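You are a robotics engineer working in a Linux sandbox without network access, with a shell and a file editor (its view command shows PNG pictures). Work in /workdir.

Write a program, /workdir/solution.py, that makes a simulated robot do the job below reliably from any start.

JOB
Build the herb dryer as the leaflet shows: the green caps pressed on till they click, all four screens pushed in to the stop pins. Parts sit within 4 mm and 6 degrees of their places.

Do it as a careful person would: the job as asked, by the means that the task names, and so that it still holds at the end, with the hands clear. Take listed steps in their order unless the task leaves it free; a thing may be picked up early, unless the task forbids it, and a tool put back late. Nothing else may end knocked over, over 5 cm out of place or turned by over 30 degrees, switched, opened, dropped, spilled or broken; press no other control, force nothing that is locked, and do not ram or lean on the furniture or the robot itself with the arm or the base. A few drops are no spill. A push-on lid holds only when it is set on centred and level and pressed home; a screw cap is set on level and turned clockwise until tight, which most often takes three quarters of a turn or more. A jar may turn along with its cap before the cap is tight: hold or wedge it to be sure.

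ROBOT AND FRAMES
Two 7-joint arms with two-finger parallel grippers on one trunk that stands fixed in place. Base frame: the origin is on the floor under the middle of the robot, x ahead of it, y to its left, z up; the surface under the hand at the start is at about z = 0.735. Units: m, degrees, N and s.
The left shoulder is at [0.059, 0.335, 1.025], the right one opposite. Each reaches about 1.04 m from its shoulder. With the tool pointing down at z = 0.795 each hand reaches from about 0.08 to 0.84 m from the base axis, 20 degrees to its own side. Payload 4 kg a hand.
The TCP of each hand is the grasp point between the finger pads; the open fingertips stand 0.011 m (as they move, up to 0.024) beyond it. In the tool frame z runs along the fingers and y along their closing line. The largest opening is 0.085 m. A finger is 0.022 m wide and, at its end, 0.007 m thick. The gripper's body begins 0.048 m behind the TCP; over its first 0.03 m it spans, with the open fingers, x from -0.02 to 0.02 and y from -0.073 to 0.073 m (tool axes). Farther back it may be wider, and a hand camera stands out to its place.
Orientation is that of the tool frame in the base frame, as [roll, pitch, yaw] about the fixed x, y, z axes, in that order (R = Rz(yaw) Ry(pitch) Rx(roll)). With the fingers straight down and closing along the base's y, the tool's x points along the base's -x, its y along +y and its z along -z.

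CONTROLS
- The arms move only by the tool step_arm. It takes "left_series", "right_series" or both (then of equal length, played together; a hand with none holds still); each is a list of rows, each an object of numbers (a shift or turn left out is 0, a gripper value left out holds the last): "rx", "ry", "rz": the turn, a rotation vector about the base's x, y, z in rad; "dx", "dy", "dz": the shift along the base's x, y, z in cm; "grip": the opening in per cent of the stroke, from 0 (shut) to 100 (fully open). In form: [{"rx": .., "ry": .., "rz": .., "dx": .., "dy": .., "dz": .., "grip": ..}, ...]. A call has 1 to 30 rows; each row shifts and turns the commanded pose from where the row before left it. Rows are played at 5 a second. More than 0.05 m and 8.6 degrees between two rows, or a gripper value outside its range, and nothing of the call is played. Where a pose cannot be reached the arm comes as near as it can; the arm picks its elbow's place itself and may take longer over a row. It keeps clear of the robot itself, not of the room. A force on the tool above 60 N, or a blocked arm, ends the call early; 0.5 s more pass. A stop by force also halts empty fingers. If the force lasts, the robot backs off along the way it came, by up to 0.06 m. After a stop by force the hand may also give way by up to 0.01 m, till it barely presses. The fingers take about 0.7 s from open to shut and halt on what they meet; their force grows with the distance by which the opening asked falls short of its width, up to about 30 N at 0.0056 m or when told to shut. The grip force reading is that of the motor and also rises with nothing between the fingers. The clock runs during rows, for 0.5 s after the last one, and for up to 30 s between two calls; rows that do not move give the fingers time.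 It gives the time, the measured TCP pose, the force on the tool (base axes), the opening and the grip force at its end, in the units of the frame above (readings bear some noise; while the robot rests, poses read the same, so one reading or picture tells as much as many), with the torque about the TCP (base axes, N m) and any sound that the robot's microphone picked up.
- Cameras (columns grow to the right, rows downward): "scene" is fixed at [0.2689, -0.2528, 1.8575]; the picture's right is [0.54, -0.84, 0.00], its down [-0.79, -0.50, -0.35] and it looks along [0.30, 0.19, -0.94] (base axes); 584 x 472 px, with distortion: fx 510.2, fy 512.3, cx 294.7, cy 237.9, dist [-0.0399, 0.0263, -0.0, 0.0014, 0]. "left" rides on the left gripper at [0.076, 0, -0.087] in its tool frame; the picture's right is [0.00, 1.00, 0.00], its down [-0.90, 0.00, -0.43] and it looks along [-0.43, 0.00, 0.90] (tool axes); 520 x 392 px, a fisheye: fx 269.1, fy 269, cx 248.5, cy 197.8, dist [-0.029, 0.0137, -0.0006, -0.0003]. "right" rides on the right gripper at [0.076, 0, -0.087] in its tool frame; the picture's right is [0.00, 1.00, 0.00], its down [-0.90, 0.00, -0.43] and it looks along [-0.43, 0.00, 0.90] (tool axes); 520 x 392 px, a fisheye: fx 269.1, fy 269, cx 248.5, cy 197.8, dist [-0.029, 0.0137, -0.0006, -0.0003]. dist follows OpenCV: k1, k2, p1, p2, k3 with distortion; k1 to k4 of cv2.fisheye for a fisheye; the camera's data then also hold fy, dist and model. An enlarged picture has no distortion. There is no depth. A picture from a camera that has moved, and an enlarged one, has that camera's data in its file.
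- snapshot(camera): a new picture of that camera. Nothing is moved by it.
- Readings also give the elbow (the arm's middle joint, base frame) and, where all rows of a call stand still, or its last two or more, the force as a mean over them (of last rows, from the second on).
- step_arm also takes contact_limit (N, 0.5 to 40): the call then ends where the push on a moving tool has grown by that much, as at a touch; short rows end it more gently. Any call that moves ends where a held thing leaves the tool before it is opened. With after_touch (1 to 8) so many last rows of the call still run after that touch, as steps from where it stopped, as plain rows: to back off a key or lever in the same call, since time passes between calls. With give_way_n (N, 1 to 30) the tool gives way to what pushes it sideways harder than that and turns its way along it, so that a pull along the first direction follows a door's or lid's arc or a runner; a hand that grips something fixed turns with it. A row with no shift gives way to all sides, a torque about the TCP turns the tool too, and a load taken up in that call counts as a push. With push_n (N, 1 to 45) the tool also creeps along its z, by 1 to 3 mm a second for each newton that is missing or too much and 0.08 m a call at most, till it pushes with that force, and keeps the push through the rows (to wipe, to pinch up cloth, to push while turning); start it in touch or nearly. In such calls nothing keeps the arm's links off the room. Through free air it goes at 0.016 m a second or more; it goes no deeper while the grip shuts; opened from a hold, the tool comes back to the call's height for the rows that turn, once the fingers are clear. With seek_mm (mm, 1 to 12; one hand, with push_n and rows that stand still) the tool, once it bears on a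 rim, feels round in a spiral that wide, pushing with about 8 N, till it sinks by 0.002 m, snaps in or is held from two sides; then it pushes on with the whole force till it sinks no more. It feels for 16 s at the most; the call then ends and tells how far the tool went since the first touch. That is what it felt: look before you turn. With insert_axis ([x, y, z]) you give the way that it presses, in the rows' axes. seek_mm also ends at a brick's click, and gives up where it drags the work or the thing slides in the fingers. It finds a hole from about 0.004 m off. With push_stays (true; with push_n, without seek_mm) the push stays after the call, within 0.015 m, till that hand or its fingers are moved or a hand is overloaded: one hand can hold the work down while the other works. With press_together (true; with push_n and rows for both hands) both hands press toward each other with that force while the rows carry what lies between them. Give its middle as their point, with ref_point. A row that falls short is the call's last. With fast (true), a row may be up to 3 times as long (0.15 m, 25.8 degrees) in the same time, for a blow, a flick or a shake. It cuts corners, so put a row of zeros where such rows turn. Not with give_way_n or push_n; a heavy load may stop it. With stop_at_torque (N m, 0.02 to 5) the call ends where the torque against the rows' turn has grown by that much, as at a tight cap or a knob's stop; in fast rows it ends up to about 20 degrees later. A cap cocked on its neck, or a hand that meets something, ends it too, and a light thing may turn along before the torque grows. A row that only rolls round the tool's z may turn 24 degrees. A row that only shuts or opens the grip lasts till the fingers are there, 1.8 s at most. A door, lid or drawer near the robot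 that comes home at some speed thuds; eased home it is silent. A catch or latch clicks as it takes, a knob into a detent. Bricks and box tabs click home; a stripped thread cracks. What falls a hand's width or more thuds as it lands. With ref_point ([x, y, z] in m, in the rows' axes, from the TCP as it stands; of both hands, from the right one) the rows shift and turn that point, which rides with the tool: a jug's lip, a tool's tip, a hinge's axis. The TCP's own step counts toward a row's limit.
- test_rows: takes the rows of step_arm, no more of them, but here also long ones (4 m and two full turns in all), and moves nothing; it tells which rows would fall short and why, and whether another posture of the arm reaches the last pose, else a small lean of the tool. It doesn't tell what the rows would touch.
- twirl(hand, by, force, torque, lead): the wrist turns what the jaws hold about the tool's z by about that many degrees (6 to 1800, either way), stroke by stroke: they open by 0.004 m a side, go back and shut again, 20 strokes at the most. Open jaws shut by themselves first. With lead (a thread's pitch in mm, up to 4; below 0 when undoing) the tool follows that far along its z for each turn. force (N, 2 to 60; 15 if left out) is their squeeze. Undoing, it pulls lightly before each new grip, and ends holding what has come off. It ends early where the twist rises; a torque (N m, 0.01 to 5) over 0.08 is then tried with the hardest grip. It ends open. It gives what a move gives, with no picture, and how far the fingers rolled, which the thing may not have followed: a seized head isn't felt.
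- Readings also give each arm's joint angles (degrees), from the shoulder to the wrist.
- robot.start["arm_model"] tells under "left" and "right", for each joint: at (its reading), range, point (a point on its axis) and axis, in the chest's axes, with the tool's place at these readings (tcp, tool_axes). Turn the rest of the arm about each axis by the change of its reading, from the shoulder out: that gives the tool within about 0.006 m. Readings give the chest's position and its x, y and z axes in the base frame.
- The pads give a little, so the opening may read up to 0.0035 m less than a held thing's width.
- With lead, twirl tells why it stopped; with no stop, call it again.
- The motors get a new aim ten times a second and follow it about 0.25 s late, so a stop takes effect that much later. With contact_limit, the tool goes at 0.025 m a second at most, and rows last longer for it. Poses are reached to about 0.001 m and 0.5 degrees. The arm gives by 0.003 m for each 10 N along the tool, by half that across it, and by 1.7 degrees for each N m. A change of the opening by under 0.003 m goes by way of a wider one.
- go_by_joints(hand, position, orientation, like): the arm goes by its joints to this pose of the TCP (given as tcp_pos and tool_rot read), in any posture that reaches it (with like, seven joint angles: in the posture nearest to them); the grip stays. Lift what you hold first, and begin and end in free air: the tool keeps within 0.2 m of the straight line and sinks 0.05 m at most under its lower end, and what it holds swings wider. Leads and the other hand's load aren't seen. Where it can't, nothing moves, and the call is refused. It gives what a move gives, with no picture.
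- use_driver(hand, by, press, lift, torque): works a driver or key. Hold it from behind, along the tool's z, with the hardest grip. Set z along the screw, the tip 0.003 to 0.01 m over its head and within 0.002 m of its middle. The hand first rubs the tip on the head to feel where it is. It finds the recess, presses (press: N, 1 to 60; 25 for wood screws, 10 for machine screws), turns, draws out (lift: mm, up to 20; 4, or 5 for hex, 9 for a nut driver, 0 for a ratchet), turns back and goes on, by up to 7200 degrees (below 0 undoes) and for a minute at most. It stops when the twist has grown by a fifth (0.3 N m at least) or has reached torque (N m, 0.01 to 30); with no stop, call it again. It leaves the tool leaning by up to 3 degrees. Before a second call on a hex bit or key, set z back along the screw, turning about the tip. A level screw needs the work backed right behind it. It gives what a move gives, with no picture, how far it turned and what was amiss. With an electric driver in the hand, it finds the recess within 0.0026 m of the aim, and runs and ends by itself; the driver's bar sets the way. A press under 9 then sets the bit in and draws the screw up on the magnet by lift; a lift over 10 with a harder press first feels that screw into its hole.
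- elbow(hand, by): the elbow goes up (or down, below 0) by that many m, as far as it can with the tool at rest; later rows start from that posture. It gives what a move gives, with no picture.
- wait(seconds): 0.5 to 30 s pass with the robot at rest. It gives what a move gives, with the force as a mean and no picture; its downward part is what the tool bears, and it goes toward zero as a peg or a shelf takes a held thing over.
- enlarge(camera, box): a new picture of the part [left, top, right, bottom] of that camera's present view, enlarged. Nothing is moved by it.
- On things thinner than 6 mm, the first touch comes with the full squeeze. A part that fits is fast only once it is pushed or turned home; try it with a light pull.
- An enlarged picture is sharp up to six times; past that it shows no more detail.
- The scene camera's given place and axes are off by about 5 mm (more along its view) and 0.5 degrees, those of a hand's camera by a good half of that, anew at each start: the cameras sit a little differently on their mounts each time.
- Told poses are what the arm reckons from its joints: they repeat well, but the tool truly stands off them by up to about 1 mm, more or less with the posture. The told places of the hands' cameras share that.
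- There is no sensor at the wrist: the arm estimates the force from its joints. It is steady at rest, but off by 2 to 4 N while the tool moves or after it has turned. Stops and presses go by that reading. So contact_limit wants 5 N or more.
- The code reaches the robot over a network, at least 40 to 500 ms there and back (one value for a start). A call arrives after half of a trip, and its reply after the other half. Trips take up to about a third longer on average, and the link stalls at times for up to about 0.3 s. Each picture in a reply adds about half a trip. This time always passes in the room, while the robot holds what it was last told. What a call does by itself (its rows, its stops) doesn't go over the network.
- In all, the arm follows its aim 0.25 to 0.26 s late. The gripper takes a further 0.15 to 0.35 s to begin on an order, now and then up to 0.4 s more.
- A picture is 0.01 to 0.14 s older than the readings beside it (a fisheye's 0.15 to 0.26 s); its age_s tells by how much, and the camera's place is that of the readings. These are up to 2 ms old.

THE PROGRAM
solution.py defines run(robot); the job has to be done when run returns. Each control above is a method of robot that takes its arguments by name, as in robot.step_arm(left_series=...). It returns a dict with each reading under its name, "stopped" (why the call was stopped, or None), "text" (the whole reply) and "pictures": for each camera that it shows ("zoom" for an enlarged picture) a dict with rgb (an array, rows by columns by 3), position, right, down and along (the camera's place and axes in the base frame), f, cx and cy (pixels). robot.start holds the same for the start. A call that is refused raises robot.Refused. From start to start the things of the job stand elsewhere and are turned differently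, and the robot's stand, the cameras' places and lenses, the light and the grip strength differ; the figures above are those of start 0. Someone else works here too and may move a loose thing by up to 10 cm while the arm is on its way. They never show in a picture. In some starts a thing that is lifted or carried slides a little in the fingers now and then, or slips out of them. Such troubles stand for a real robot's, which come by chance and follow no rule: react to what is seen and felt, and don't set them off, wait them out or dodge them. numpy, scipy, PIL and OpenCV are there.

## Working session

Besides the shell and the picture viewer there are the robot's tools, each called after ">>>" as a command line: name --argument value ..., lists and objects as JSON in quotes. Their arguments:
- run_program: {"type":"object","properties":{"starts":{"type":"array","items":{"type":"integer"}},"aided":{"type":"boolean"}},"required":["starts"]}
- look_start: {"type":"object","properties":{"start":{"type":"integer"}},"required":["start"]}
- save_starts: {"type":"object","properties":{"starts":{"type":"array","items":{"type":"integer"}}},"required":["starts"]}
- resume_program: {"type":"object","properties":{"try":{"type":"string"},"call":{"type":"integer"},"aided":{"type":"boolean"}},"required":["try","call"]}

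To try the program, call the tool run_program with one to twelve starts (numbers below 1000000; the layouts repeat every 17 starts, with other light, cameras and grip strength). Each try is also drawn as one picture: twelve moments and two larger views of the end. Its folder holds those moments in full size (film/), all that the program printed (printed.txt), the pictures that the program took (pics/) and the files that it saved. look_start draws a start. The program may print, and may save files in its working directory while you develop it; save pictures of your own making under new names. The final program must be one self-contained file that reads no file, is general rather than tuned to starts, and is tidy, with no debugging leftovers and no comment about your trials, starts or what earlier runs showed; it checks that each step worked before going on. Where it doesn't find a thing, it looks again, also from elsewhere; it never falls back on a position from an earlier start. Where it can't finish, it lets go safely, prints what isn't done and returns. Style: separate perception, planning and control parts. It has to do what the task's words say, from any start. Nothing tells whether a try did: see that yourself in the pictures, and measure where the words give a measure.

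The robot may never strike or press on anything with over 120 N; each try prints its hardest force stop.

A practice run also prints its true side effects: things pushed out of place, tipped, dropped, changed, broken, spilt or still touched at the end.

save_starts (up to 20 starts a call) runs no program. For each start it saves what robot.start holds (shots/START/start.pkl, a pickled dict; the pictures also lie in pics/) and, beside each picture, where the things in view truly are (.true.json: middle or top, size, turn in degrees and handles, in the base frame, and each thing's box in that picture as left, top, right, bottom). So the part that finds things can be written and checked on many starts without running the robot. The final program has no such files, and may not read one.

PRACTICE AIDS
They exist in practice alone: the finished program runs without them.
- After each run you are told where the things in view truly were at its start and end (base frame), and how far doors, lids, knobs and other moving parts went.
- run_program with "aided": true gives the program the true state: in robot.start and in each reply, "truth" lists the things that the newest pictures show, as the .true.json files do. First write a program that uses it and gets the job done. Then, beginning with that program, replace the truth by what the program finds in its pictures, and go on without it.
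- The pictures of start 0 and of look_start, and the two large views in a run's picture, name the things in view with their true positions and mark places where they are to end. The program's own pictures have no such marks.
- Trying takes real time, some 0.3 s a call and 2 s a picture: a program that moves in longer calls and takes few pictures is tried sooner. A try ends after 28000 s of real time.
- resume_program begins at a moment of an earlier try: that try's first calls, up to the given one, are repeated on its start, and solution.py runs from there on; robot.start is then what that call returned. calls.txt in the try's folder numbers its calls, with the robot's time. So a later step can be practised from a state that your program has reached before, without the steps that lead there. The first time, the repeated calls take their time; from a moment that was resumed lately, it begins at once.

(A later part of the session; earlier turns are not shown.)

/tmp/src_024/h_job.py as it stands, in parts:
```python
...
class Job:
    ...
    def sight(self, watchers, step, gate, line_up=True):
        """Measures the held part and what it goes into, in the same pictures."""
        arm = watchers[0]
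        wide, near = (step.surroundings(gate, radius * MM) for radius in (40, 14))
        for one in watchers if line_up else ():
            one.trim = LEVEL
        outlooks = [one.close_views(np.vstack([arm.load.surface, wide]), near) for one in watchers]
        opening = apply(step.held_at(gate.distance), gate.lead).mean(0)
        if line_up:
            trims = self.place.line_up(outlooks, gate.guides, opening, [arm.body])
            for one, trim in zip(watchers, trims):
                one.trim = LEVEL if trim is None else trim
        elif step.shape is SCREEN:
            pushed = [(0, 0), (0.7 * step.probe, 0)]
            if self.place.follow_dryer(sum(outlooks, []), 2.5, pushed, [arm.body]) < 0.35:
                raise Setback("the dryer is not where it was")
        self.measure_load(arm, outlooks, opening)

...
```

```bash
cd /workdir && cat src/a_geometry.py src/b_fit.py
```

```text
"""Builds the herb dryer: side frames, top rails, caps, stop pins, then the four screens.

The file has five parts: geometry (poses and the shapes of the kit), perception (finding and
measuring parts in the hand cameras), planning (grasps, postures, free paths), control (moving
one arm) and the job itself. Poses are 4 x 4 matrices in the robot's base frame, lengths are in
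metres and angles in degrees; only the tables of shapes are in millimetres.
"""
import functools
import itertools
import re
from collections import namedtuple

import cv2
import numpy as np
from scipy.optimize import least_squares
from scipy.sparse.csgraph import dijkstra
from scipy.spatial.transform import Rotation

# ======================================================================================
# Geometry
# ======================================================================================

MM = 0.001
UP = np.array([0.0, 0.0, 1.0])
LEVEL = np.eye(4)
HANDS = ("left", "right")
TABLE_HEIGHT = 0.735


def norm(v):
    return np.linalg.norm(v, axis=-1)


def unit(v):
    return v / np.maximum(norm(v), 1e-12)[..., None]


def shift(x=0.0, y=0.0, z=0.0):
    pose = np.eye(4)
    pose[:3, 3] = x, y, z
    return pose


def turn(axes, degrees):
    pose = np.eye(4)
    pose[:3, :3] = Rotation.from_euler(axes, degrees, degrees=True).as_matrix()
    return pose


def inv(pose):
    return np.linalg.inv(pose)


def apply(pose, points):
    """Maps points by one pose, or a list of points by each pose of a stack."""
    offset = pose[:3, 3] if pose.ndim == 2 else pose[..., None, :3, 3]
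    return np.asarray(points, float) @ np.swapaxes(pose[..., :3, :3], -1, -2) + offset


def from_twist(twist):
    """The pose for a shift and a rotation vector (rad), given as six numbers."""
    pose = shift(*twist[:3])
    pose[:3, :3] = Rotation.from_rotvec(twist[3:]).as_matrix()
    return pose


def to_twist(pose):
    return np.r_[pose[:3, 3], Rotation.from_matrix(pose[:3, :3]).as_rotvec()]


def step_between(start, end):
    """The shift and the rotation vector, in base axes, that lead from one pose to another."""
    spin = Rotation.from_matrix(end[:3, :3] @ start[:3, :3].T).as_rotvec()
    return np.r_[end[:3, 3] - start[:3, 3], spin]


def stepped(pose, step):
    """The pose after such a step."""
    result = from_twist(step) @ pose
    result[:3, 3] = pose[:3, 3] + step[:3]
    return result


def angle_between(a, b):
    return np.degrees(np.arccos(np.clip(np.sum(unit(a) * unit(b), axis=-1), -1, 1)))


def heading(v):
    return np.degrees(np.arctan2(v[1], v[0]))


def roll_pitch_yaw(pose):
    yaw = heading(pose[:, 0])
    rest = turn("z", -yaw) @ pose
    return np.array([heading((rest[1, 1], -rest[1, 2])), heading((rest[0, 0], -rest[2, 0])), yaw])


def along(point, axis):
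    """A pose at the point whose z runs along the axis."""
    tilt = angle_between(axis, UP)
    return shift(*point) @ turn("ZYZ", [heading(axis), tilt, -heading(axis)])


def ring(x, y, z, radius, count=48):
    a = np.linspace(0, 2 * np.pi, count + 1)
    return np.c_[x + radius * np.cos(a), y + radius * np.sin(a), np.full(count + 1, float(z))]


def rectangle(x0, x1, y0, y1, z):
    return [(x0, y0, z), (x1, y0, z), (x1, y1, z), (x0, y1, z), (x0, y0, z)]


def lathe(x, y, profile):
    """The vertices of a turned piece with the given (radius, height) profile."""
    return np.vstack([ring(x, y, z, radius) for radius, z in profile])


def fillet(radius, z, size):
    """The profile of a rounded rim: an upper one for a size above 0, else a lower one."""
    return [(radius - abs(size) * (1 - np.cos(a)), z - size * (1 - np.sin(a)))
            for a in np.linspace(0, np.pi / 2, 6)]


class Shape:
    """A rigid form.

    Its volume is made of boxes (x0, x1, y0, y1, z0, z1) and upright rods (x, y, z0, z1, radius).
    It is recognised by sharp edges, by the outlines of round pieces and by the colours at points
    inside it. It can lie in the attitudes of `rests` and is the same after each of `twins`."""

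    def __init__(self, name, boxes=(), rods=(), edges=(), rounds=(), colours=None, rests=(LEVEL,),
                 twins=(LEVEL,)):
        self.name, self.rests, self.twins = name, rests, np.asarray(twins)
        self.boxes = np.array(boxes, float).reshape(-1, 3, 2) * MM
        self.rods = np.array(rods, float).reshape(-1, 5) * MM
        segments = [pair for line in edges for pair in zip(line[:-1], line[1:])]
        self.segments = np.array(segments, float).reshape(-1, 2, 3) * MM
        self.rounds = [np.array(vertices, float) * MM for vertices in rounds]
        self.colours = {name: np.array(at, float) * MM for name, at in (colours or {}).items()}
        bounds = np.array([*self.boxes, *[[(x - r, x + r), (y - r, y + r), (z0, z1)]
                                          for x, y, z0, z1, r in self.rods]])
        self.corners = np.array([corner for box in bounds for corner in itertools.product(*box)])
        self.low, self.high = self.corners.min(0), self.corners.max(0)
        self.middle, self.radius = (self.low + self.high) / 2, norm(self.high - self.low) / 2

    def surface(self):
        """Points on the volume's skin, closer together on small pieces."""
        def span(a, b):
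            return np.linspace(a, b, int(np.ceil((b - a) / (10 * MM) + 0.5)) + 1)

        points = []
        for box in self.boxes:
            grid = np.stack(np.meshgrid(*[span(*ends) for ends in box]), -1).reshape(-1, 3)
            points.append(grid[np.isclose(grid[..., None], box).any((1, 2))])
        for x, y, z0, z1, radius in self.rods:
            count = max(12, int(2 * np.pi * radius / (10 * MM)))
            points += [ring(x, y, z, radius, count)[1:] for z in span(z0, z1)]
        return np.vstack(points)

    def lying(self, rest):
        """The pose in which it lies on the plane z = 0, with its middle over the origin."""
        x, y, _ = apply(rest, self.middle)
        return shift(-x, -y, -apply(rest, self.surface)[:, 2].min()) @ rest

    def distance(self, points):
        """The signed distance of each point from the volume."""
        at = np.ascontiguousarray(points.T)
        gaps = [np.maximum(box[:, :1] - at, at - box[:, 1:]) for box in self.boxes]
        gaps += [np.array([np.hypot(at[0] - x, at[1] - y) - radius,
                           np.maximum(z0 - at[2], at[2] - z1)])
                 for x, y, z0, z1, radius in self.rods]
        return np.min([np.sqrt((np.maximum(gap, 0) ** 2).sum(0)) + np.minimum(gap.max(0), 0)
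                       for gap in gaps], axis=0)

    def hides(self, points, eye, own=False, skin=0.25 * MM):
        """Tells for each point whether its line of sight to the eye runs through the volume.
        The shape's own points are not hidden by the piece that they lie in."""
        ray = eye - points + 1e-12
        crossings = []
        for box in self.boxes:
            t = (box + (skin, -skin) - points[..., None]) / ray[..., None]
            crossings.append((t.min(2).max(1), t.max(2).min(1)))
        for x, y, z0, z1, radius in self.rods:
            t = (np.array([z0 + skin, z1 - skin]) - points[:, 2:]) / ray[:, 2:]
            offset, speed = points[:, :2] - (x, y), norm(ray[:, :2])
            nearest = -np.sum(offset * ray[:, :2], axis=1) / speed ** 2
            miss = norm(offset + nearest[:, None] * ray[:, :2])
            half = np.sqrt(np.maximum((radius - skin) ** 2 - miss ** 2, 0)) / speed
            crossings.append((np.maximum(t.min(1), nearest - half),
                              np.minimum(t.max(1), nearest + half)))
        return np.any([((enter if own else leave) > 0) & (enter < leave) & (leave < 1)
                       for enter, leave in crossings], axis=0)

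    def outline(self, eye):
        """The line segments that can show as edges from the eye."""
        segments = [self.segments]
        for vertices in self.rounds:
            local = apply(inv(along(eye, vertices.mean(0) - eye)), vertices)
            flat = (1000 * local[:, :2] / local[:, 2:]).astype(np.float32)
            corners = vertices[cv2.convexHull(flat, returnPoints=False)[:, 0]]
            segments.append(np.stack([corners, np.roll(corners, -1, axis=0)], axis=1))
        return np.vstack(segments)


class Body:
    """A shape at a pose."""

    def __init__(self, shape, pose):
        self.shape, self.pose = shape, pose

    @property
    def middle(self):
        return apply(self.pose, self.shape.middle)

    @property
    def surface(self):
        return apply(self.pose, self.shape.surface)

    @property
    def corners(self):
        return apply(self.pose, self.shape.corners)

    @property
    def top(self):
        return self.pose @ shift(z=self.shape.high[2])

    def distance(self, points, horizon):
        """The signed distance of each point from the body, up to the horizon."""
        local = apply(inv(self.pose), points)
        inside = (local > self.shape.low - horizon) & (local < self.shape.high + horizon)
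        near = inside[..., 0] & inside[..., 1] & inside[..., 2]
        distances = np.full(near.shape, float(horizon))
        if near.any():
            distances[near] = np.minimum(self.shape.distance(local[near]), horizon)
        return distances

    def is_under(self, point):
        at = apply(inv(self.pose), point)
        return np.all((at > self.shape.low)[:2] & (at < self.shape.high)[:2])

    def nearest_twin(self, pose):
        """Of all poses that look like the given one, that which is nearest to the body's own."""
        if self.shape.twins is ROUND:
            relative = inv(self.pose) @ pose
            return self.pose @ along(relative[:3, 3], relative[:3, 2])
        return max(pose @ self.shape.twins, key=lambda twin: np.trace(inv(self.pose) @ twin))

    def is_near(self, pose, mm, degrees):
        twin = self.nearest_twin(pose)
        return (norm(apply(twin, self.shape.middle) - self.middle) < mm * MM
                and norm(step_between(self.pose, twin)[3:]) < np.radians(degrees))

    def hides(self, points, eye, own=False):
        return self.shape.hides(apply(inv(self.pose), points), apply(inv(self.pose), eye), own)

    def edge_points(self, eye, spacing, within=None, most=1200):
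        """Evenly spaced points on the edges that face the eye, and the edges' directions.
        `within` tells which points are wanted at all."""
        ends = apply(self.pose, self.shape.outline(apply(inv(self.pose), eye)))
        runs = ends[:, 1] - ends[:, 0]
        spans = np.r_[0, np.cumsum(norm(np.cross(runs, unit(ends.mean(1) - eye))) + 1e-9)]
        place = np.interp(np.arange(0.3 * MM, spans[-1], spacing), spans, np.arange(len(spans)))
        index = place.astype(int)
        points = ends[index, 0] + (place - index)[:, None] * runs[index]
        chosen = np.flatnonzero(within(points)) if within else np.arange(len(points))
        chosen = chosen[::len(chosen) // most + 1]
        chosen = chosen[~self.hides(points[chosen], eye, own=True)]
        return points[chosen], unit(runs[index[chosen]])


class Compound:
    """The outline of several bodies that move as one, in the frame of the first of them."""

    name = "compound"

    def __init__(self, bodies):
        self.members = [Body(body.shape, inv(bodies[0].pose) @ body.pose) for body in bodies]
        self.middle = np.mean([member.middle for member in self.members], axis=0)

    def outline(self, eye):
        return np.vstack([apply(member.pose, member.shape.outline(apply(inv(member.pose), eye)))
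                          for member in self.members])

    def hides(self, points, eye, own=False):
        return np.any([member.hides(points, eye) for member in self.members], axis=0)


def bodies_near(bodies, points, horizon):
    """Those of the bodies that come within the horizon of the points' bounding box."""
    coordinates = np.ascontiguousarray(points.reshape(-1, 3).T)
    low, high = coordinates.min(1) - horizon, coordinates.max(1) + horizon
    return [body for body in bodies
            if np.all((corners := body.corners).min(0) < high) and np.all(corners.max(0) > low)]


def clearance(bodies, points, horizon):
    """The distance of each point from the nearest of the bodies, up to the horizon."""
    distances = np.full(points.shape[:-1], float(horizon))
    for body in bodies_near(bodies, points, horizon):
        distances = np.minimum(distances, body.distance(points, horizon))
    return distances


ROUND = np.array([turn("z", angle) for angle in range(0, 360, 15)])


# The base's frame lies in the middle of its top face, with x from the label to the pin holes.
BASE = Shape(
    "base", boxes=[(-78, 78, -110, 110, -26, 0)],
    edges=[rectangle(-78, 78, -110, 110, 0), rectangle(-61, 61, 76, 86, 0),
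           rectangle(-61, 61, -86, -76, 0), ring(48, 35, 0, 5), ring(48, -35, 0, 5)],
    colours={"brown": list(itertools.product((-70, 0, 70), (-100, -50, 0, 50, 100), (-1,)))})
SLOT_DEPTH = 18 * MM
DRYER = Shape("whole dryer", boxes=[(-80, 78, -110, 110, 0, 180)])

# The work board, its holders, the table and the walls with their shelves are given in the frame
# that the base has at the start.
BOARD = Shape("work board", boxes=[(-210, 90, -400, 400, -35, -26)])
HOLDERS = Shape("holders", boxes=[(-41, 61, y - 5, y + 5, -26, -7) for y in (-350, -330, 330, 350)]
                + [(-119, -91, y - 14, y + 14, -26, 19) for y in (-340, 340)])
TABLE = Shape("table", boxes=[(-250, 550, -570, 630, -200, -35)])
WALLS = Shape("walls", boxes=[(-900, 550, 615, 900, -200, 1200), (540, 800, -900, 900, -200, 1200),
                              (205, 550, -900, 900, 700, 1200), (330, 550, -900, 900, 590, 700)])
TRUNK = Shape("trunk", boxes=[(-150, 150, -450, 450, 600, 750)],
              rods=[(-50, 0, 700, 2000, 50), (59, -335, 700, 1080, 55), (59, 335, 700, 1080, 55)])
LINK = Shape("link", rods=[(0, 0, -50, 370, 60)])

# The leaflet stands on the middle of its lower edge and leans back.
LEAFLET = Shape(
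    "leaflet", boxes=[(0, 30, -210, 210, 0, 300)], rests=[turn("y", 30)],
    edges=[[(0, -210, 150), (0, -210, 0), (0, 210, 0), (0, 210, 150)]],
    colours={"white": [(0, y, z) for y in range(-200, 201, 50) for z in (8, 20)]})

# A side frame stands on its origin, with the runners toward its +y.
RUNNER_TOPS = (27.5, 59.5, 91.5, 123.5)
FRAME = Shape(
    "side frame",
    boxes=[(-60, 60, -4.5, 4.5, 0, 29), (-60, 60, -4.5, 4.5, 143, 164.7),
           (-60, -38.2, -4.5, 4.5, 0, 164.7), (38.2, 60, -4.5, 4.5, 0, 164.7)]
    + [(-x, x, 4, 13.5, z - 6, z - drop) for z in RUNNER_TOPS for x, drop in ((60, 3), (52, 0))],
    rods=[(x, 0, 164, 186, 4) for x in (-48.2, 48.2)],
    edges=[[(-x, y, z0), (-x, y, z1), (x, y, z1), (x, y, z0), (-x, y, z0)]
           for y in (-4.45, 4.45) for x, z0, z1 in ((60, 0, 164.7), (38.2, 29, 143))]
    + [[(x, -4.5, z), (x, 4.5, z)] for x in (-60, 60) for z in (0, 164.7)]
    + [rectangle(-60, 60, 4.5, 13.5, z - 6) for z in RUNNER_TOPS]
    + [[(-60, 13.5, z - 6), (-60, 13.5, z - 3), (-52, 13.5, z), (52, 13.5, z), (60, 13.5, z - 3),
< truncated lines 348-398 >
... y, -0.026) for y in (-0.34, 0.34)]}

# In the tool frame: the hand camera, and its line of sight that passes well clear of the fingers.
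CAMERA = shift(0.076, 0, -0.0865) @ turn("YZ", [-25.5, 90])
SIGHT = CAMERA @ turn("x", 13)


def fingertip(gap):
    """How far the fingertips stand beyond the TCP at this opening."""
    return np.sqrt(0.05715 ** 2 - (gap / 2 - 0.005) ** 2) - 0.033


@functools.lru_cache(maxsize=None)
def gripper_shape(gap_mm):
    """The hand with its cameras and the wrist, in the tool frame."""
    half, tip = gap_mm / 2, fingertip(gap_mm * MM) / MM
    finger = [(11, half, half + 7, tip - 38, tip), (11, half + 6, half + 14, tip - 38, tip - 6),
              (18, half, half + 31, tip - 52, tip - 32),
              (19, min(half, 14), max(half + 32, 56), -50, tip - 50)]
    return Shape(
        "gripper",
        boxes=[(-x, x, *sorted((side * y0, side * y1)), z0, z1)
               for side in (-1, 1) for x, y0, y1, z0, z1 in finger]
        + [(-20, 20, -73, 73, -95, -48), (60, 98, -15, 15, -116, -76), (35, 62, -8, 8, -125, -100),
           (35, 80, -48, 48, -162, -128), (-57, -32, -15, 15, -120, -77)],
        rods=[(0, 0, -270, -88, 38)])


def gripper(gap):
    return gripper_shape(int(round(np.clip(gap / MM, 0, 85))))


# ======================================================================================
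# Perception
# ======================================================================================

Fit = namedtuple("Fit", "pose support covariance")

# Ranges of redness and of yellowness, counted from the colour of the work board.
COLOURS = {"brown": ((0.08, 0.33), (-0.35, 0.6)), "yellow": ((-0.2, 0.05), (0.06, 2)),
           "green": ((-9, -0.27), (-0.26, 2)), "red": ((0.4, 9), (-2, 2)),
           "white": ((-0.09, 0.06), (-0.46, -0.12))}


def sample(image, pixels):
    pixels = pixels.astype(np.float32)
    return cv2.remap(image, pixels[..., 0], pixels[..., 1], cv2.INTER_CUBIC)


def tint(rgb):
    """Redness and yellowness; neither changes much with shade."""
    red, green, blue = np.moveaxis(np.log(np.maximum(rgb, 0) + 4.0), -1, 0)
    return np.stack([red - green - 0.45 * (green - blue), green - blue], axis=-1)


def wood_tint(rgb):
    """The tint of the pale wood: the commonest in a wide picture that is yellowish but not red."""
    tints = tint(cv2.blur(np.asarray(rgb, np.float32), (3, 3)))[np.mean(rgb, axis=-1) > 50]
    tints = tints[tints[:, 1] > np.percentile(tints[:, 1], 97) - 0.25]
    return np.median(tints[tints[:, 0] < np.percentile(tints[:, 0], 10) + 0.12], axis=0)


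def has_colour(tints, name):
    low, high = np.transpose(COLOURS[name])
    return np.all((tints > low) & (tints < high), axis=-1)


def contrast(rgb, blur):
    """Relative slopes of brightness and of two colour differences, along columns and rows."""
    mix = np.array([[1, 1, 1], [3, -3, 0], [1.5, 1.5, -3]], np.float32) / 3
    image = cv2.GaussianBlur(rgb @ mix.T, (0, 0), blur)
    level = np.maximum(cv2.GaussianBlur(image[..., 0], (0, 0), 4 * blur + 4), 0)[..., None] + 15
    gain = 2.5 * np.hypot(blur, 1) / 8 / level
    return [(cv2.Sobel(image, -1, *order) * gain).astype(np.float32) for order in ((1, 0), (0, 1))]


def edge_response(slopes, across):
    """How clearly (0 to 1) the slopes show an edge that lies across the given direction."""
    u, v = across[..., :1], across[..., 1:]
    strength = np.maximum(norm(u * slopes[0] + v * slopes[1])
                          - norm(v * slopes[0] - u * slopes[1]), 0)
    return strength / (strength + 0.15)


class View:
    """A picture with the camera's pose, the gripper that stands in it and the board's tint.
    `doubt` is how far (mm) the things in it may seem off their places."""

    def __init__(self, picture, pose, hand, board_tint):
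        self.rgb = np.asarray(picture["rgb"], np.float32)
        self.focal, self.centre = picture["f"], np.array([picture["cx"], picture["cy"]]) - 0.5
        self.fisheye = picture["dist"] if picture.get("model") == "fisheye" else None
        self.size = np.array(self.rgb.shape[1::-1])
        self.pose, self.hand, self.board_tint = pose, hand, board_tint
        self.doubt, self._slopes = 0.8, {}

    @property
    def eye(self):
        return self.pose[:3, 3]

    def project(self, points):
        local = apply(inv(self.pose), points)
        if self.fisheye is None:
            return self.focal * local[..., :2] / np.maximum(local[..., 2:], 1e-3) + self.centre
        angle = np.arctan2(norm(local[..., :2]), local[..., 2])
        radius = angle * np.polyval([*self.fisheye[::-1], 1], np.minimum(angle, 1.3) ** 2)
        return self.focal * radius[..., None] * unit(local[..., :2]) + self.centre

    def contains(self, points):
        pixels = self.project(points)
        return np.all((pixels > 3) & (pixels < self.size - 4), axis=-1)

    def sees(self, points, bodies):
        """Tells which points are in the picture and hidden by neither the bodies nor the hand."""
        seen = self.contains(points)
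        for body in bodies_near([self.hand, *bodies], np.vstack([points, self.eye]), 0):
            seen[seen] = ~body.hides(points[seen], self.eye)
        return seen

    def slopes(self, blur):
        if blur not in self._slopes:
            self._slopes[blur] = contrast(self.rgb, blur)
        return self._slopes[blur]

    def colours(self, points):
        """The mean colour of a few pixels around each point."""
        patch = self.project(points)[:, None] + ring(0, 0, 0, 1.2, 6)[1:, :2]
        return sample(self.rgb, patch).mean(1)


class EdgeProbes:
    """Short scans across the edges that a body should show, `reach` to either side.

    points: where each scan crosses its edge; normals: the direction in space that it measures;
    pixel: what one pixel spans there; response: the edge strength (0 to 1) along the scan."""

    STEPS = 24

    def __init__(self, body, views, others, reach):
        scans = [self._scan(body, view, others, reach) for view in views]
        self.points, self.normals, self.pixel, self.step, self.response = (
            np.concatenate(column) for column in zip(*scans))

    def _scan(self, body, view, others, reach):
        spacing = max(0.5 * MM, 0.8 * norm(body.middle - view.eye) / view.focal)
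        points, tangents = body.edge_points(view.eye, min(spacing, MM), view.contains)
        seen = view.sees(points, others)
        points, tangents = points[seen], tangents[seen]
        if not len(points):
            return points, points, np.zeros(0), np.zeros(0), np.zeros((0, 2 * self.STEPS + 1))
        normals = unit(np.cross(tangents, points - view.eye))
        pixels = view.project(points)
        across = unit(view.project(points + 1e-4 * tangents) - pixels)[:, ::-1] * (1, -1)
        scale = np.sum((view.project(points + 1e-4 * normals) - pixels) * across, axis=1) / 1e-4
        pixel = 1 / np.abs(scale)
        step = np.maximum(reach, 3 * pixel) / self.STEPS
        offsets = np.outer(step * scale, np.arange(-self.STEPS, self.STEPS + 1))
        scan = pixels[:, None] + offsets[..., None] * across[:, None]
        blur = 0.9 * 2 ** np.clip(np.round(np.log2(np.median(step / pixel))), 0, 3)
        slopes = [sample(image, scan) for image in view.slopes(blur)]
        return points, normals, pixel, step, edge_response(slopes, across[:, None])

    def jacobian(self, frame):
        """How far each edge moves along its normal for a twist of the body about the frame."""
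        normals = self.normals @ frame[:3, :3]
        return np.c_[normals, np.cross(apply(inv(frame), self.points), normals)]

    def best_twist(self, frame, spread):
        """Searches the twists within the spread for the one that lays most edges on edges."""
        rng = np.random.default_rng(0)
        moves = (self.jacobian(frame) / self.step[:, None]).astype(np.float32)
        rows = np.arange(len(moves))
        best = np.zeros((1, 6))
        for width, blur in ((1.0, 3.0), (0.4, 2.0), (0.2, 1.2), (0.1, 0.8), (0.04, 0.8)):
            response = cv2.GaussianBlur(self.response, (15, 1), blur)
            response[:, 0] = response[:, -1] = response.mean(1)
            twists = best[rng.integers(len(best), size=1500)]
            twists = np.vstack([best, twists + rng.normal(size=twists.shape) * spread * width])
            columns = (twists.astype(np.float32) @ moves.T + self.STEPS + 0.5).astype(np.int32)
            score = response[rows, np.clip(columns, 0, 2 * self.STEPS)].mean(1)
            score -= 0.001 * np.sum((twists / spread) ** 2, axis=1)
            best = twists[np.argsort(-score)[:25]]
        return best[0]

    def nearest_edges(self):
        """The offset and the strength of the clearest edge near the middle of each scan."""
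        before, here, after = self.response[:, :-2], self.response[:, 1:-1], self.response[:, 2:]
        columns = np.arange(1 - self.STEPS, self.STEPS)
        peaks = np.where((here > before) & (here >= after), here, 0)
        best = np.argmax(peaks / (1 + (2.5 * columns / self.STEPS) ** 2), axis=1)
        at = np.arange(len(best)), best
        between = (after[at] - before[at]) / np.maximum(2 * here[at] - before[at] - after[at], 1e-6)
        return (columns[best] + np.clip(between / 2, -1, 1)) * self.step, peaks[at]


def leeway(mm, degrees):
    """The spread of a twist: shifts along and turns about a frame's three axes."""
    return np.r_[np.ones(3) * mm * MM, np.ones(3) * np.radians(degrees)]


def fit_body(body, views, others, spread, frame=None):
    """Moves a body, by about the spread at most, till its edges lie on those in the views.

    The spread is taken about the frame (the body's own if left out); the other bodies may hide
    edges, but not the ground under it. An outline may seem to swell a little, so its size says
    little about its distance. The support is the share of the expected edges that were found."""
    frame = body.pose if frame is None else frame
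    others = [other for other in others
              if not (other.shape in (BOARD, TABLE) and other.is_under(body.middle))]
    twist, unseen = np.zeros(6), Fit(body.pose, 0.0, np.diag(spread ** 2))

    def moved():
        return Body(body.shape, frame @ from_twist(twist) @ inv(frame) @ body.pose)

    def probe(reach):
        return EdgeProbes(moved(), views, others, reach)

    probes = probe(MM)
    if len(probes.points) < 20:
        return unseen
    reach = np.clip(2.5 * np.percentile(norm(probes.jacobian(frame) * spread), 80), 2 * MM, 0.04)
    search = spread
    while reach > 1.9 * MM and len((probes := probe(reach)).points) >= 20:
        twist = to_twist(from_twist(probes.best_twist(frame, search)) @ from_twist(twist))
        reach, search = reach / 3, search / 3
    for reach in (2 * MM, 1.2 * MM, 0.8 * MM, 0.8 * MM):
        probes = probe(reach)
        if len(probes.points) < 20:
            return unseen
        offsets, strength = probes.nearest_edges()
        swell = np.sum(probes.normals * unit(probes.points - moved().middle), axis=1)
        jacobian, change = np.c_[probes.jacobian(frame), swell], np.zeros(7)
        prior = np.r_[spread, 0.25 * MM] ** -2
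        noise = np.hypot(0.4 * probes.pixel, 0.12 * MM)
        for slack in (3.0, 2.0, 1.5, 1.5):
            misfit = (offsets - jacobian @ change) / (slack * noise)
            weights = strength ** 2 / (1 + misfit ** 2) / noise ** 2 * 0.2
            normal = jacobian.T @ (weights[:, None] * jacobian) + np.diag(prior)
            change = inv(normal) @ (jacobian.T @ (weights * offsets) - np.r_[twist, 0] * prior)
        twist = to_twist(from_twist(change[:6]) @ from_twist(twist))
    found = (strength > 0.3) & (np.abs(offsets - jacobian @ change) < 2.5 * noise)
    return Fit(moved().pose, found.mean(), inv(normal[:6, :6]))


def best_of(fits):
    return max(fits, key=lambda fit: fit.support)


def fit_warily(body, views, others, narrow, wide, frame):
    """Fits within the narrow spread, or within the wide one where that does clearly better."""
    fit = fit_body(body, views, others, narrow, frame)
    other = fit_body(body, views, others, wide, frame) if fit.support < 0.92 else fit
    return other if other.support > fit.support + 0.08 else fit


def covariance_about(target, spread, source):
    """The covariance, about the target frame, of twists that spread about the source frame."""
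    link = inv(target) @ source
    twists = np.array([to_twist(link @ from_twist(one) @ inv(link)) for one in np.diag(spread)])
    return twists.T @ twists


def fit_together(body, outlooks, others, spread, frame, point):
    """Fits a body in each outlook (a list of views from one place) and blends the results. An
    outlook is trusted most near the point, and little along its line of sight. Where outlooks
    disagree, the support is less; one that cannot see the body counts as undecided."""
    fits = [fit_body(body, views, others, spread, frame) for views in outlooks]
    twists = np.array([to_twist(inv(frame) @ fit.pose @ inv(body.pose) @ frame) for fit in fits])
    prior, weights, pulls = np.diag(spread ** -2), [], []
    for (view, *_), fit, twist in zip(outlooks, fits, twists):
        doubt = covariance_about(frame, leeway((view.doubt, view.doubt, 3), (0.5, 0.5, 0.2)),
                                 along(point, view.eye - point))
        evidence = inv(fit.covariance) - prior
        damping = inv(np.eye(6) + evidence @ doubt)
        weights.append(damping @ evidence)
        pulls.append(damping @ inv(fit.covariance) @ twist)
    covariance = inv(prior + sum(weights))
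    blend = covariance @ sum(pulls)
    discord = sum(misfit @ weight @ misfit for misfit, weight in zip(twists - blend, weights))
    return Fit(frame @ from_twist(blend) @ inv(frame) @ body.pose,
               np.mean([fit.support or 0.5 for fit in fits]) - 0.002 * discord, covariance)


def fit_held(part, tool, hold, outlooks, others, point):
    """Finds how a part sits between the pads: still as it was gripped, unless the outlooks clearly
    show that it has slid or turned."""
    def fit_from(pose):
        return fit_together(Body(part.shape, pose), outlooks, others,
                            leeway((1.5, 1, 1.5), (0.8, 1.2, 0.8)), tool, point)

    gripped = Body(part.shape, tool @ hold)
    steady = fit_from(gripped.pose)
    if steady.support > 0.91:
        return steady
    starts = [fit_body(gripped, views, others, leeway((5, 1, 5), (1, 8, 1)), tool).pose
              for views in outlooks + [sum(outlooks, [])] * (len(outlooks) > 1)]
    if not part.is_near(gripped.pose, 4, 3):
        starts.append(part.pose)
    slid = best_of(map(fit_from, starts))
    return slid if slid.support > steady.support + 0.1 / len(outlooks) else steady


def is_exact(shape, fit):
    """Whether a fit from close by can be trusted. A cap looks much the same however it lies."""
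    return fit.support > (0.7 if shape is CAP else 0.5)
```

```bash
cd /workdir && cat src/c_find.py src/d_kin.py
```

```text
def colour_match(body, views, others):
    """The share of a body's sample points that show their colour, as a mean over its colours."""
    shares = []
    for name, points in body.shape.colours.items():
        points, hits = apply(body.pose, points), []
        for view in views:
            seen = view.sees(points, others)
            seen &= ~body.hides(points + 16 * MM * unit(view.eye - points), view.eye)
            hits.extend(has_colour(tint(view.colours(points)) - view.board_tint, name)[seen])
        if hits:
            shares.append(np.mean(hits))
    return np.mean(shares) if shares else 0.3


def is_recognised(body, support, views, others):
    """Whether edges and colours together show that the body is there. Many of a frame's edges are
    faint."""
    colour, least = colour_match(body, views, others), 0.6 if body.shape is SCREEN else 0.45
    support += 0.1 * (body.shape is FRAME)
    return support > least and colour > 0.25 and support + 0.5 * colour > 0.9


class FlatMap:
    """Several views laid over each other on one level plane, as maps of edges and colours. Since
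    a sheen may wash a colour out, it counts for much even if only few of the views show it."""

    CELL = 2 * MM
    DIRECTIONS = 8

    def __init__(self, views, plane, bounds, bodies):
        grid = np.meshgrid(*[np.arange(*ends, self.CELL) for ends in bounds], 0.0)
        self.cells = np.stack(grid, axis=-1)[:, :, 0]
        points = apply(plane, self.cells)
        across = ring(0, 0, 0, 1, 2 * self.DIRECTIONS)[:self.DIRECTIONS, :2].astype(np.float32)
        weights, total = 1e-3, 0.4e-3
        for view in views:
            coarse = points[1::3, 1::3]
            seen = view.sees(coarse.reshape(-1, 3), bodies).reshape(coarse.shape[:2])
            weight = (seen * unit(view.eye - coarse)[..., 2] ** 6).astype(np.float32)
            weight = cv2.resize(weight, points.shape[1::-1])
            flat = sample(view.rgb, view.project(points))
            slopes, tints = contrast(flat, 0.8), tint(flat) - view.board_tint
            layers = [cv2.dilate(edge_response(slopes, direction), None) for direction in across]
            layers += [has_colour(tints, name).astype(np.float32) for name in COLOURS]
            weights, total = weights + weight, total + weight * np.array(layers)
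        layers = np.array([cv2.GaussianBlur(layer, (0, 0), 0.7) for layer in total / weights])
        self.edges = layers[:self.DIRECTIONS]
        self.colours = dict(zip(COLOURS, np.sqrt(layers[self.DIRECTIONS:])))

    def match(self, points, tangents, colours):
        """For each cell, how well a pattern of edges and colours fits when it is centred there."""
        def shifted(layer, point):
            move = np.c_[np.eye(2), -np.round(point[:2] / self.CELL)]
            return cv2.warpAffine(layer, move, layer.shape[::-1], flags=cv2.INTER_NEAREST)

        score = np.mean([sum(shifted(self.colours[name], point) for point in at) / len(at)
                         for name, at in colours.items()], axis=0)
        score[score < 0.65] = 0
        rows, columns = np.nonzero(score)
        across = (heading(tangents.T) + 90) / 180
        bins = np.round(across * self.DIRECTIONS).astype(int) % self.DIRECTIONS
        x, y = np.round(points[:, :2] / self.CELL).astype(int).T
        score[rows, columns] *= self.edges[
            bins, np.clip(rows[:, None] + y, 0, score.shape[0] - 1),
            np.clip(columns[:, None] + x, 0, score.shape[1] - 1)].mean(1)
        return score


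def likely_poses(shape, rest, views, ground, bounds, bodies, count=6):
    """The best places for a shape that lies on a level ground, as (score, pose)."""
    model = Body(shape, shape.lying(rest))
    points, tangents = model.edge_points(0.4 * UP, min(shape.radius / 8, 5 * MM))
    level = np.abs(points[:, 2] - points[:, 2:]) < 4 * MM
    common = level.sum(1) > 0.6 * level.sum(1).max()
    chosen = level[np.argmax(np.where(common, points[:, 2], -1))]
    flat = FlatMap(views, ground @ shift(z=np.median(points[chosen, 2])), bounds, bodies)
    yaws = [turn("z", yaw) for yaw in ([0] if shape is CAP else range(0, 360, 3))]
    best, best_yaw = np.zeros(flat.cells.shape[:2]), np.zeros(flat.cells.shape[:2], int)
    for index, yaw in enumerate(yaws):
        colours = {name: apply(yaw @ model.pose, at) for name, at in shape.colours.items()}
        score = flat.match(apply(yaw, points[chosen]), apply(yaw, tangents[chosen]), colours)
        best_yaw[score > best] = index
        best = np.maximum(best, score)
    found = []
    while len(found) < count and best.max() > 0.1:
        cell = np.unravel_index(best.argmax(), best.shape)
        pose = ground @ shift(*flat.cells[cell]) @ yaws[best_yaw[cell]] @ model.pose
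        found.append((best[cell], pose))
        best[norm(flat.cells - flat.cells[cell]) < 16 * MM] = 0
    return found


def mouth_evidence(cap, views, others):
    """Above 0 if the cap's end faces look as they should: dark at the mouth, plain at the top."""
    votes = []
    for view, end in itertools.product(views, (-1, 1)):
        face = apply(cap.pose, np.vstack([ring(0, 0, 9 * end, r, 8)[1:] for r in (2, 7)]) * MM)
        facing = angle_between(view.eye - face[0], end * cap.pose[:3, 2]) < 62
        if facing and view.sees(face, others).all():
            inner, outer = np.median(view.colours(face).sum(1).reshape(2, -1), axis=1)
            votes.append(end * np.clip((inner / (outer + 1) - 0.68) / 0.2, -1, 1))
    return np.mean(votes) if votes else 0.0


def fit_cap(middle, views, others):
    """Fits a cap that lies in any way: first its axis, then which end is its mouth."""
    attitudes = [LEVEL] + [turn("ZY", [yaw, tilt]) for tilt, turned in ((45, 360), (90, 180))
                           for yaw in range(0, turned, turned // 6)]
    rough = sorted((fit_body(Body(CAP, shift(*middle) @ attitude), views, others,
                             leeway(3, (12, 12, 0.1))) for attitude in attitudes),
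                   key=lambda fit: fit.support)
    fits = [fit_body(Body(CAP, fit.pose @ turn("y", flip)), views, others, leeway(1, (5, 5, 0.1)))
            for fit in rough[-2:] for flip in (0, 180)]
    return max(fits, key=lambda fit: fit.support
               + 0.3 * min(mouth_evidence(Body(CAP, fit.pose), views, others), 0))


def overlap(body, other, margin):
    """The share of a body's sample points that lie within the margin of another body."""
    core = apply(body.pose, np.vstack(list(body.shape.colours.values())))
    return np.mean(other.distance(core, 2 * margin) < margin)


class Workplace:
    """What is known of the things on the table. Mirages are parts that seemed to be there from
    afar but were not on a close look."""

    SEARCHED = (-0.33, 0.40), (-0.60, 0.62)
    FLAT = leeway((1.5, 1.5, 0.05), (0.1, 0.1, 2))
    DRIFT = {BASE: (0.01, 0.01, 0.01), FRAME: (2, 4, 0.01), RAIL: (2, 3, 0.01)}
    PLAY = {FRAME: leeway((0.5, 0.3, 0.02), (0.7, 0.02, 0.08)),
            RAIL: leeway((0.7, 0.7, 0.02), (0.02, 0.02, 0.3))}

    def __init__(self, base_pose):
        self.base, self.board, self.table = (Body(s, base_pose) for s in (BASE, BOARD, TABLE))
        self.grounds = [self.base, self.board, self.table]
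        self.fixtures = self.grounds + [Body(HOLDERS, base_pose), Body(WALLS, base_pose)]
        self.loose, self.fitted = self.parts_in_holders(), []
        self.leaflet, self.mirages = None, []

    def parts_in_holders(self):
        return [Body(shape, self.board.pose @ pose)
                for shape, poses in IN_HOLDERS.items() for pose in poses]

    def bodies(self, but=None):
        return [body for body in [*self.fixtures, *self.loose, *self.fitted, self.leaflet]
                if body is not but and body is not None]

    def missing(self):
        return [shape for shape, count in KIT.items()
                if sum(body.shape is shape for body in self.bodies()) < count]

    def ground_under(self, point):
        """The uppermost of base, board and table that lies under the point, if any."""
        return next((ground for ground in self.grounds if ground.is_under(point)), None)

    def find_dryer(self, views):
        """Looks for the dryer where it stood, or else all around. Tells whether it has moved."""
        stood = self.base.pose
        if self.follow_dryer(views, 5) < (0.52 if self.fitted else 0.68):
            self.follow_dryer(views, 5, itertools.product(np.linspace(-0.1, 0.1, 9), repeat=2))
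        return self.base.pose is not stood

    def follow_dryer(self, views, mm, offsets=((0, 0),), hands=()):
        """Takes the base, and all that is fitted to it, to be where the views show it, unless that
        is within so many mm of where it stood. Gives the support."""
        dryer = [self.base, *self.fitted]

        def fit_at(offset, far):
            return fit_body(Body(Compound(dryer), self.base.pose @ shift(*offset)), views,
                            [*hands, *self.loose], leeway((far, far, 0.05), (0.05, 0.05, far / 2)))

        fit = best_of([fit_at((0, 0), 2)] + [fit_at(offset, 7) for offset in offsets])
        if fit.support > 0.5 and not self.base.is_near(fit.pose, mm, min(mm / 3, 1)):
            x, y, _ = fit.pose[:3, 3]
            pose = shift(x, y, self.base.pose[2, 3]) @ turn("z", heading(fit.pose[:, 0]))
            move = pose @ inv(self.base.pose)
            for body in dryer:
                body.pose = move @ body.pose
        return fit.support

    def find_leaflet(self, views):
        bounds = (0.1, 0.5), self.SEARCHED[1]
        fits = [fit_body(Body(LEAFLET, pose), views, self.fixtures,
                         leeway((5, 15, 1), (0.2, 1, 2)), shift(*pose[:3, 3]))
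                for _, pose in likely_poses(LEAFLET, LEAFLET.rests[0], views,
                                            self.table.top, bounds, self.fixtures, 3)]
        if fits and (best := best_of(fits)).support > 0.5:
            self.leaflet = Body(LEAFLET, best.pose)

    def find_loose_parts(self, views, guesses, thorough):
        """Looks for all parts that are not yet fitted: where they were or are guessed to be, then
        all over in their usual attitude, then in the dryer and, if thorough, lying in any way."""
        guesses, self.loose = self.loose + guesses, []
        dryer, spread = Body(DRYER, self.base.pose), leeway((3, 2, 1), 1.5)
        inside = [guess for guess in guesses if overlap(guess, dryer, MM)]
        self._admit([guess for guess in guesses if guess not in inside], views, spread)
        for shape in self.missing():
            self._search(shape, shape.rests[:1], [self.board, self.table], views)
        self._admit(inside, views, spread)
        for shape in self.missing() if thorough else ():
            self._search(shape, shape.rests, self.grounds, views, overhanging=True)

    def _search(self, shape, rests, grounds, views, overhanging=False):
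        found = [(self._lies_on(Body(shape, pose), ground), score, Body(shape, pose))
                 for rest, ground in itertools.product(rests, grounds)
                 for score, pose in likely_poses(shape, rest, views, ground.top,
                                                 self._bounds(ground, shape), self.bodies())
                 if score > 0.35 and any(map(ground.is_under, Body(shape, pose).corners))]
        found.sort(key=lambda entry: entry[:2], reverse=True)
        self._admit([body for lies_on, _, body in found if lies_on or overhanging], views,
                    leeway((3, 3, 2), 2))

    def _bounds(self, ground, shape):
        low, high = ground.shape.low[:2] - shape.radius, ground.shape.high[:2] + shape.radius
        return np.clip([low, high], *np.transpose(self.SEARCHED)).T

    def _lies_on(self, body, ground):
        grounds = [self.ground_under(point) for point in ring(*body.middle, 6 * MM, 4)]
        return ground in grounds and self.ground_under(body.middle) is not None

    def _admit(self, candidates, views, spread):
        """Takes on, of each kind that is missing, those candidates that the views confirm."""
        for body in candidates:
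            others, parts = self.bodies(), self.loose + self.fitted
            if (body.shape not in self.missing()
                    or any(overlap(body, part, 2 * MM) > 0.2 for part in parts)):
                continue
            fit = fit_body(body, views, others, spread, shift(*body.pose[:3, 3]))
            body.pose = fit.pose
            doubtful, double = (
                any(overlap(body, one, margin) > 0.5 for one in group if one.shape is body.shape)
                for group, margin in ((self.mirages, 10 * MM), (parts, 5 * MM)))
            if not double and is_recognised(body, fit.support - 0.2 * doubtful, views, others):
                self.loose.append(body)

    def refit(self, body, guesses, views, spread, centre, hands=()):
        """Corrects a body's pose from new views, starting from each of the guessed poses. Gives the
        fit, or None if the views do not show the body."""
        others = [*hands, *self.bodies(body)]
        fit = best_of(fit_body(Body(body.shape, pose), views, others, spread, shift(*centre))
                      for pose in guesses)
        if (fit.support > 0.75
                or is_recognised(Body(body.shape, fit.pose), fit.support, views, others)):
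            body.pose = fit.pose
            return fit
        return None

    def measure_loose(self, part, views):
        """Finds a part's exact pose, however it lies, in close views. Tells if it is there."""
        others, centre, believed = self.bodies(but=part), shift(*part.middle), part.pose
        if part.shape is CAP:
            best = fit_cap(part.middle, views, others)
        else:
            rolls = (0, -30, 30, 90) if part.shape is RAIL else (0,)
            best = best_of(fit_body(Body(part.shape, part.pose @ turn("y", roll)), views, others,
                                    leeway(3, 3), centre) for roll in rolls)
        part.pose = best.pose
        if not is_recognised(part, best.support - 0.2 * (part.shape is RAIL), views, others):
            part.pose = believed
            self.mirages.append(Body(part.shape, believed))
            return False
        self._settle(part, views, best.support)
        return True

    def _settle(self, part, views, support):
        """Lays a part exactly flat, and on the ground, if it nearly is and either the views agree
        or there is nothing else that it could rest on. One that lies aslant is only kept from
        reaching into the ground."""
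        others, centre = self.bodies(but=part), shift(*part.middle)
        ups = [(part.pose @ twin @ inv(rest))[:3, 2]
               for rest in part.shape.rests for twin in part.shape.twins]
        up = max(ups, key=lambda axis: axis[2])
        if angle_between(up, UP) < 12:
            flat = Body(part.shape, centre @ inv(along(part.middle, up)) @ part.pose)
            ground = self.ground_under(part.middle) or self.table
            height = flat.surface[:, 2].min() - ground.top[2, 3]
            alone = (height < 8 * MM
                     and all(self.ground_under(point) is ground for point in flat.corners)
                     and clearance(others, flat.surface + (2 * MM - height) * UP, MM).min() == MM)
            if alone or height < 3.5 * MM:
                flat.pose = shift(z=-height) @ flat.pose
            fits = [fit_body(flat, [view], others, self.FLAT, centre) for view in views]
            if alone or np.mean([fit.support for fit in fits]) > support - 0.06:
                steps = [step_between(flat.pose, fit.pose) for fit in fits]
                part.pose = stepped(flat.pose, np.mean(steps, axis=0))
        part.pose = shift(z=-clearance(self.grounds, part.surface, 0).min()) @ part.pose

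    def line_up(self, outlooks, guides, point, others):
        """Measures fitted parts from several outlooks and shifts the views so that near the point
        they all agree on these parts. Gives each outlook's shift, or None where it shows none."""
        doubts = MM * np.array([(0.8, 0.8, 0.8)] * len(outlooks)
                               + [self.DRIFT[guide.shape] for guide in guides])
        rows, values, shown = list(np.diag(1 / doubts.ravel())), [0.0] * doubts.size, set()
        for (k, views), (j, guide) in itertools.product(enumerate(outlooks),
                                                        enumerate(guides, len(outlooks))):
            for direction, move in self._apparent_moves(views, guide, point, others):
                row = np.zeros(doubts.shape)
                row[j], row[k] = direction, -direction
                rows.append(row.ravel())
                values.append(direction @ move)
                shown.add(k)
        shifts = [shift(*move) for move in (np.linalg.pinv(rows) @ values).reshape(-1, 3)]
        for k in shown:
            for view in outlooks[k]:
                view.pose, view.doubt = shifts[k] @ view.pose, 0.3
        for guide, move in zip(guides, shifts[len(outlooks):]):
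            if shown and guide is not self.base:
                guide.pose = self.planted(guide.shape, move @ guide.pose)
                fit = fit_body(guide, sum((outlooks[k] for k in shown), []),
                               others + self.bodies(guide), self.PLAY[guide.shape])
                if fit.support > 0.5:
                    guide.pose = self.planted(guide.shape, fit.pose)
        return [shifts[k] if k in shown else None for k in range(len(outlooks))]

    def _apparent_moves(self, views, guide, point, others):
        """How a guide seems to have moved at the point, once for each direction in which the views
        show that well; a direction's length is its weight. No move shows along the line of sight,
        nor along edges that all run alike."""
        frame = along(point, views[0].eye - point)
        fit = fit_warily(guide, views, others + self.bodies(guide),
                         leeway((2.5, 2.5, 0.05), 0.15), leeway((3.5, 3.5, 1), 0.8), frame)
        move = apply(fit.pose @ inv(guide.pose), point) - point
        variances, axes = np.linalg.eigh(fit.covariance[:2, :2])
        return [(frame[:3, :2] @ axis / np.hypot(doubt, 0.15 * MM), move)
                for doubt, axis in zip(np.sqrt(variances), axes.T)
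                if fit.support > 0.5 and doubt < 0.35 * MM]

    def planted(self, shape, pose):
        """A fitted frame's foot stands in its slot, whatever its top does."""
        if shape is not FRAME:
            return pose
        x, y, _ = apply(inv(self.base.pose) @ pose, (0, 0, 0.18))
        foot = np.array([x, np.sign(y) * 0.0807, -SLOT_DEPTH])
        yaw = heading((inv(self.base.pose) @ pose)[:, 0])
        return self.base.pose @ along(foot, np.array([0, y - foot[1], 0.18])) @ turn("z", yaw)


def find_base(view, table_height):
    """The dryer's base in a wide view, or None."""
    ground = shift(z=table_height + BASE.low[2] - TABLE.high[2])
    spread = leeway((3, 3, 1), (0.3, 0.3, 1.5))
    for _, pose in likely_poses(BASE, LEVEL, [view], ground, ((0.15, 1.0), (-0.6, 0.6)), [], 3):
        fits = [fit_body(Body(BASE, pose @ turn("z", yaw)), [view], [], spread) for yaw in (0, 180)]
        best = max(fits, key=lambda fit: fit.support + 0.05 * fit.pose[0, 0])
        if best.support > 0.7:
            return shift(*best.pose[:3, 3]) @ turn("z", heading(best.pose[:, 0]))
    return None


def calibrate_camera(base, views, others):
    """From views of the base out of several directions: how the camera truly sits on its mount,
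    and where the base truly is. None if too few of the views agree on that."""
    base = Body(BASE, fit_body(base, views, others, leeway(7, (0.001, 0.001, 1.5))).pose)
    fits = [fit_body(base, [view], others, leeway(3, 0.5)) for view in views]
    good = [(view.pose, fit) for view, fit in zip(views, fits) if fit.support > 0.75]

    def unpack(x):
        return from_twist(x[:6]), base.pose @ from_twist(np.r_[x[6:9], 0, 0, x[9]])

    def misfits(x):
        mount, pose = unpack(x)
        parts = [x[:6] / leeway(3, 0.4)]
        for camera, fit in good:
            doubt = fit.covariance + np.diag(leeway(0.3, 0.05) ** 2)
            error = to_twist(inv(pose) @ camera @ mount @ inv(camera) @ fit.pose)
            parts.append(np.linalg.cholesky(inv(doubt)).T @ error)
        return np.concatenate(parts)

    solution = least_squares(misfits, np.zeros(10), x_scale=MM, loss="soft_l1", f_scale=2)
    plausible, *agreeing = np.abs(solution.fun).reshape(-1, 6).max(1) < 5
    return unpack(solution.x) if plausible and sum(agreeing) >= 4 else None


# ======================================================================================
# Planning
# ======================================================================================

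def rotations(axis, angles):
    """A stack of rotation matrices about one axis."""
    flat = Rotation.from_euler(axis, np.reshape(angles, (-1, 1)), degrees=True).as_matrix()
    return flat.reshape(*np.shape(angles), 3, 3)


def zyz_angles(r, sign):
    """The angles of three joints that turn about z, y and z, with the given sign of the bend."""
    return np.degrees(np.stack([np.arctan2(sign * r[..., 1, 2], sign * r[..., 0, 2]),
                                sign * np.arccos(np.clip(r[..., 2, 2], -1, 1)),
                                np.arctan2(sign * r[..., 2, 1], -sign * r[..., 2, 0])], axis=-1))


def triad(z, y):
    x = unit(np.cross(y, z))
    return np.stack(np.broadcast_arrays(x, np.cross(unit(z), x), unit(z)), axis=-1)


class Kinematics:
    """One arm: a ball-jointed shoulder, an elbow and a ball-jointed wrist."""

    SWIVELS = np.radians(np.arange(-80, 81, 10))

    def __init__(self, model, chest):
        unbend, axes, points = np.eye(4), [], []
        for axis, point, angle in zip(model["axis"], np.array(model["point"]), model["at"]):
            axes.append(unbend[:3, :3] @ axis)
            points.append(apply(unbend, point))
            back = from_twist(np.r_[0, 0, 0, -np.radians(angle) * unit(np.array(axis))])
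            unbend = unbend @ shift(*point) @ back @ shift(*-point)
        self.signs = np.sign(np.sum(axes, axis=1))
        self.limits = np.array(model["range"], float)
        self.shoulder = points[1] + chest
        self.upper_arm, self.forearm = points[3] - points[1], points[5] - points[3]
        self.hand_length = norm(apply(unbend, model["tcp"]) - points[5])
        self.tool_axes = np.round(unbend[:3, :3] @ np.array(model["tool_axes"]).T)
        self.refused = []

    def forward(self, joints):
        """The tool's pose, the elbow and the wrist for one posture or a stack of them."""
        links = list(itertools.accumulate(
            (rotations(axis, joints[..., k] * self.signs[k]) for k, axis in enumerate("zyzyzyz")),
            np.matmul))
        elbow = self.shoulder + links[2] @ self.upper_arm
        wrist = elbow + links[3] @ self.forearm
        tool = np.zeros(joints.shape[:-1] + (4, 4)) + np.eye(4)
        tool[..., :3, :3] = links[6] @ self.tool_axes
        tool[..., :3, 3] = wrist + self.hand_length * tool[..., :3, 2]
        return tool, elbow, wrist

    def inverse(self, tools):
        """All sampled postures for each tool pose, and how awkward each is."""
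        span = tools[:, :3, 3] - self.hand_length * tools[:, :3, 2] - self.shoulder
        lengths = norm(self.upper_arm) ** 2 + norm(self.forearm) ** 2
        cosine = (norm(span) ** 2 - lengths) / (2 * self.upper_arm[2] * self.forearm[2])
        bend = np.degrees(np.arccos(np.clip(cosine, -1, 1)))
        elbow = rotations("y", bend)
        folded = triad(self.upper_arm + elbow @ self.forearm, np.array([0.0, 1.0, 0.0]))
        level = unit(np.cross(UP, span))
        hinge = (level[:, None] * np.cos(self.SWIVELS)[:, None]
                 + np.cross(unit(span), level)[:, None] * np.sin(self.SWIVELS)[:, None])
        shoulder = triad(span[:, None], hinge) @ np.swapaxes(folded, 1, 2)[:, None]
        wrist = (np.swapaxes(shoulder @ elbow[:, None], 2, 3)
                 @ (tools[:, :3, :3] @ self.tool_axes.T)[:, None])
        bends = np.broadcast_to(bend[:, None, None], shoulder.shape[:2] + (1,))
        forward = np.where(shoulder[..., 0, 2] - shoulder[..., 2, 0] > 0, 1, -1)
        joints = self.signs * np.concatenate([
            np.concatenate([zyz_angles(shoulder, forward), bends, zyz_angles(wrist, sign)], axis=-1)
            for sign in (1, -1)], axis=1)
        swivel = (np.tile(self.SWIVELS, 2) / np.radians(40)) ** 2
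        return joints, self.strain(joints) + swivel

    def strain(self, joints):
        """A penalty for joints near their stops and for a nearly straight elbow, wrist or
        shoulder; infinite where the arm should not go."""
        room = np.minimum(joints - self.limits[:, 0], self.limits[:, 1] - joints).min(-1)
        room = np.min([room, joints[..., 3] / 2 - 6, np.abs(joints[..., 5]),
                       np.abs(joints[..., 1]) + 8], axis=0)
        return np.where((room > 6) & ~self.is_refused(joints),
                        (np.maximum(28 - room, 0) / 13) ** 2, np.inf)

    def is_refused(self, joints):
        """Tells which postures are like one that the robot would not take."""
        return np.any([np.abs(joints - posture).max(-1) < degrees
                       for posture, degrees in self.refused], axis=0)
```

```bash
cd /workdir && sed -i 's/pushed, \[arm.body\]) < 0.35:/pushed, [arm.body]) < 0.3:/' src/h_job.py && grep -n "pushed, \[arm.body\]" src/h_job.py && ./build.sh final && awk 'length>100' solution.py | wc -l && grep -n -i -E "print\(|open\(|dev|debug|truth|pickle|trial|start [0-9]" solution.py; python3 -m pyflakes solution.py 2>&1 | head; cp solution.py /tmp/solution_025.py
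```

```text
413:            if self.place.follow_dryer(sum(outlooks, []), 2.5, pushed, [arm.body]) < 0.3:
2527 solution.py
0
2022:                print(f"{step.name}: {setback}")
2038:            self.reopen(step)
2045:    def reopen(self, step):
2058:                print(f"While standing clear: {setback}")
2495:                self.reopen(step)
2527:    print(outcome)
python3.13: No module named pyflakes
```

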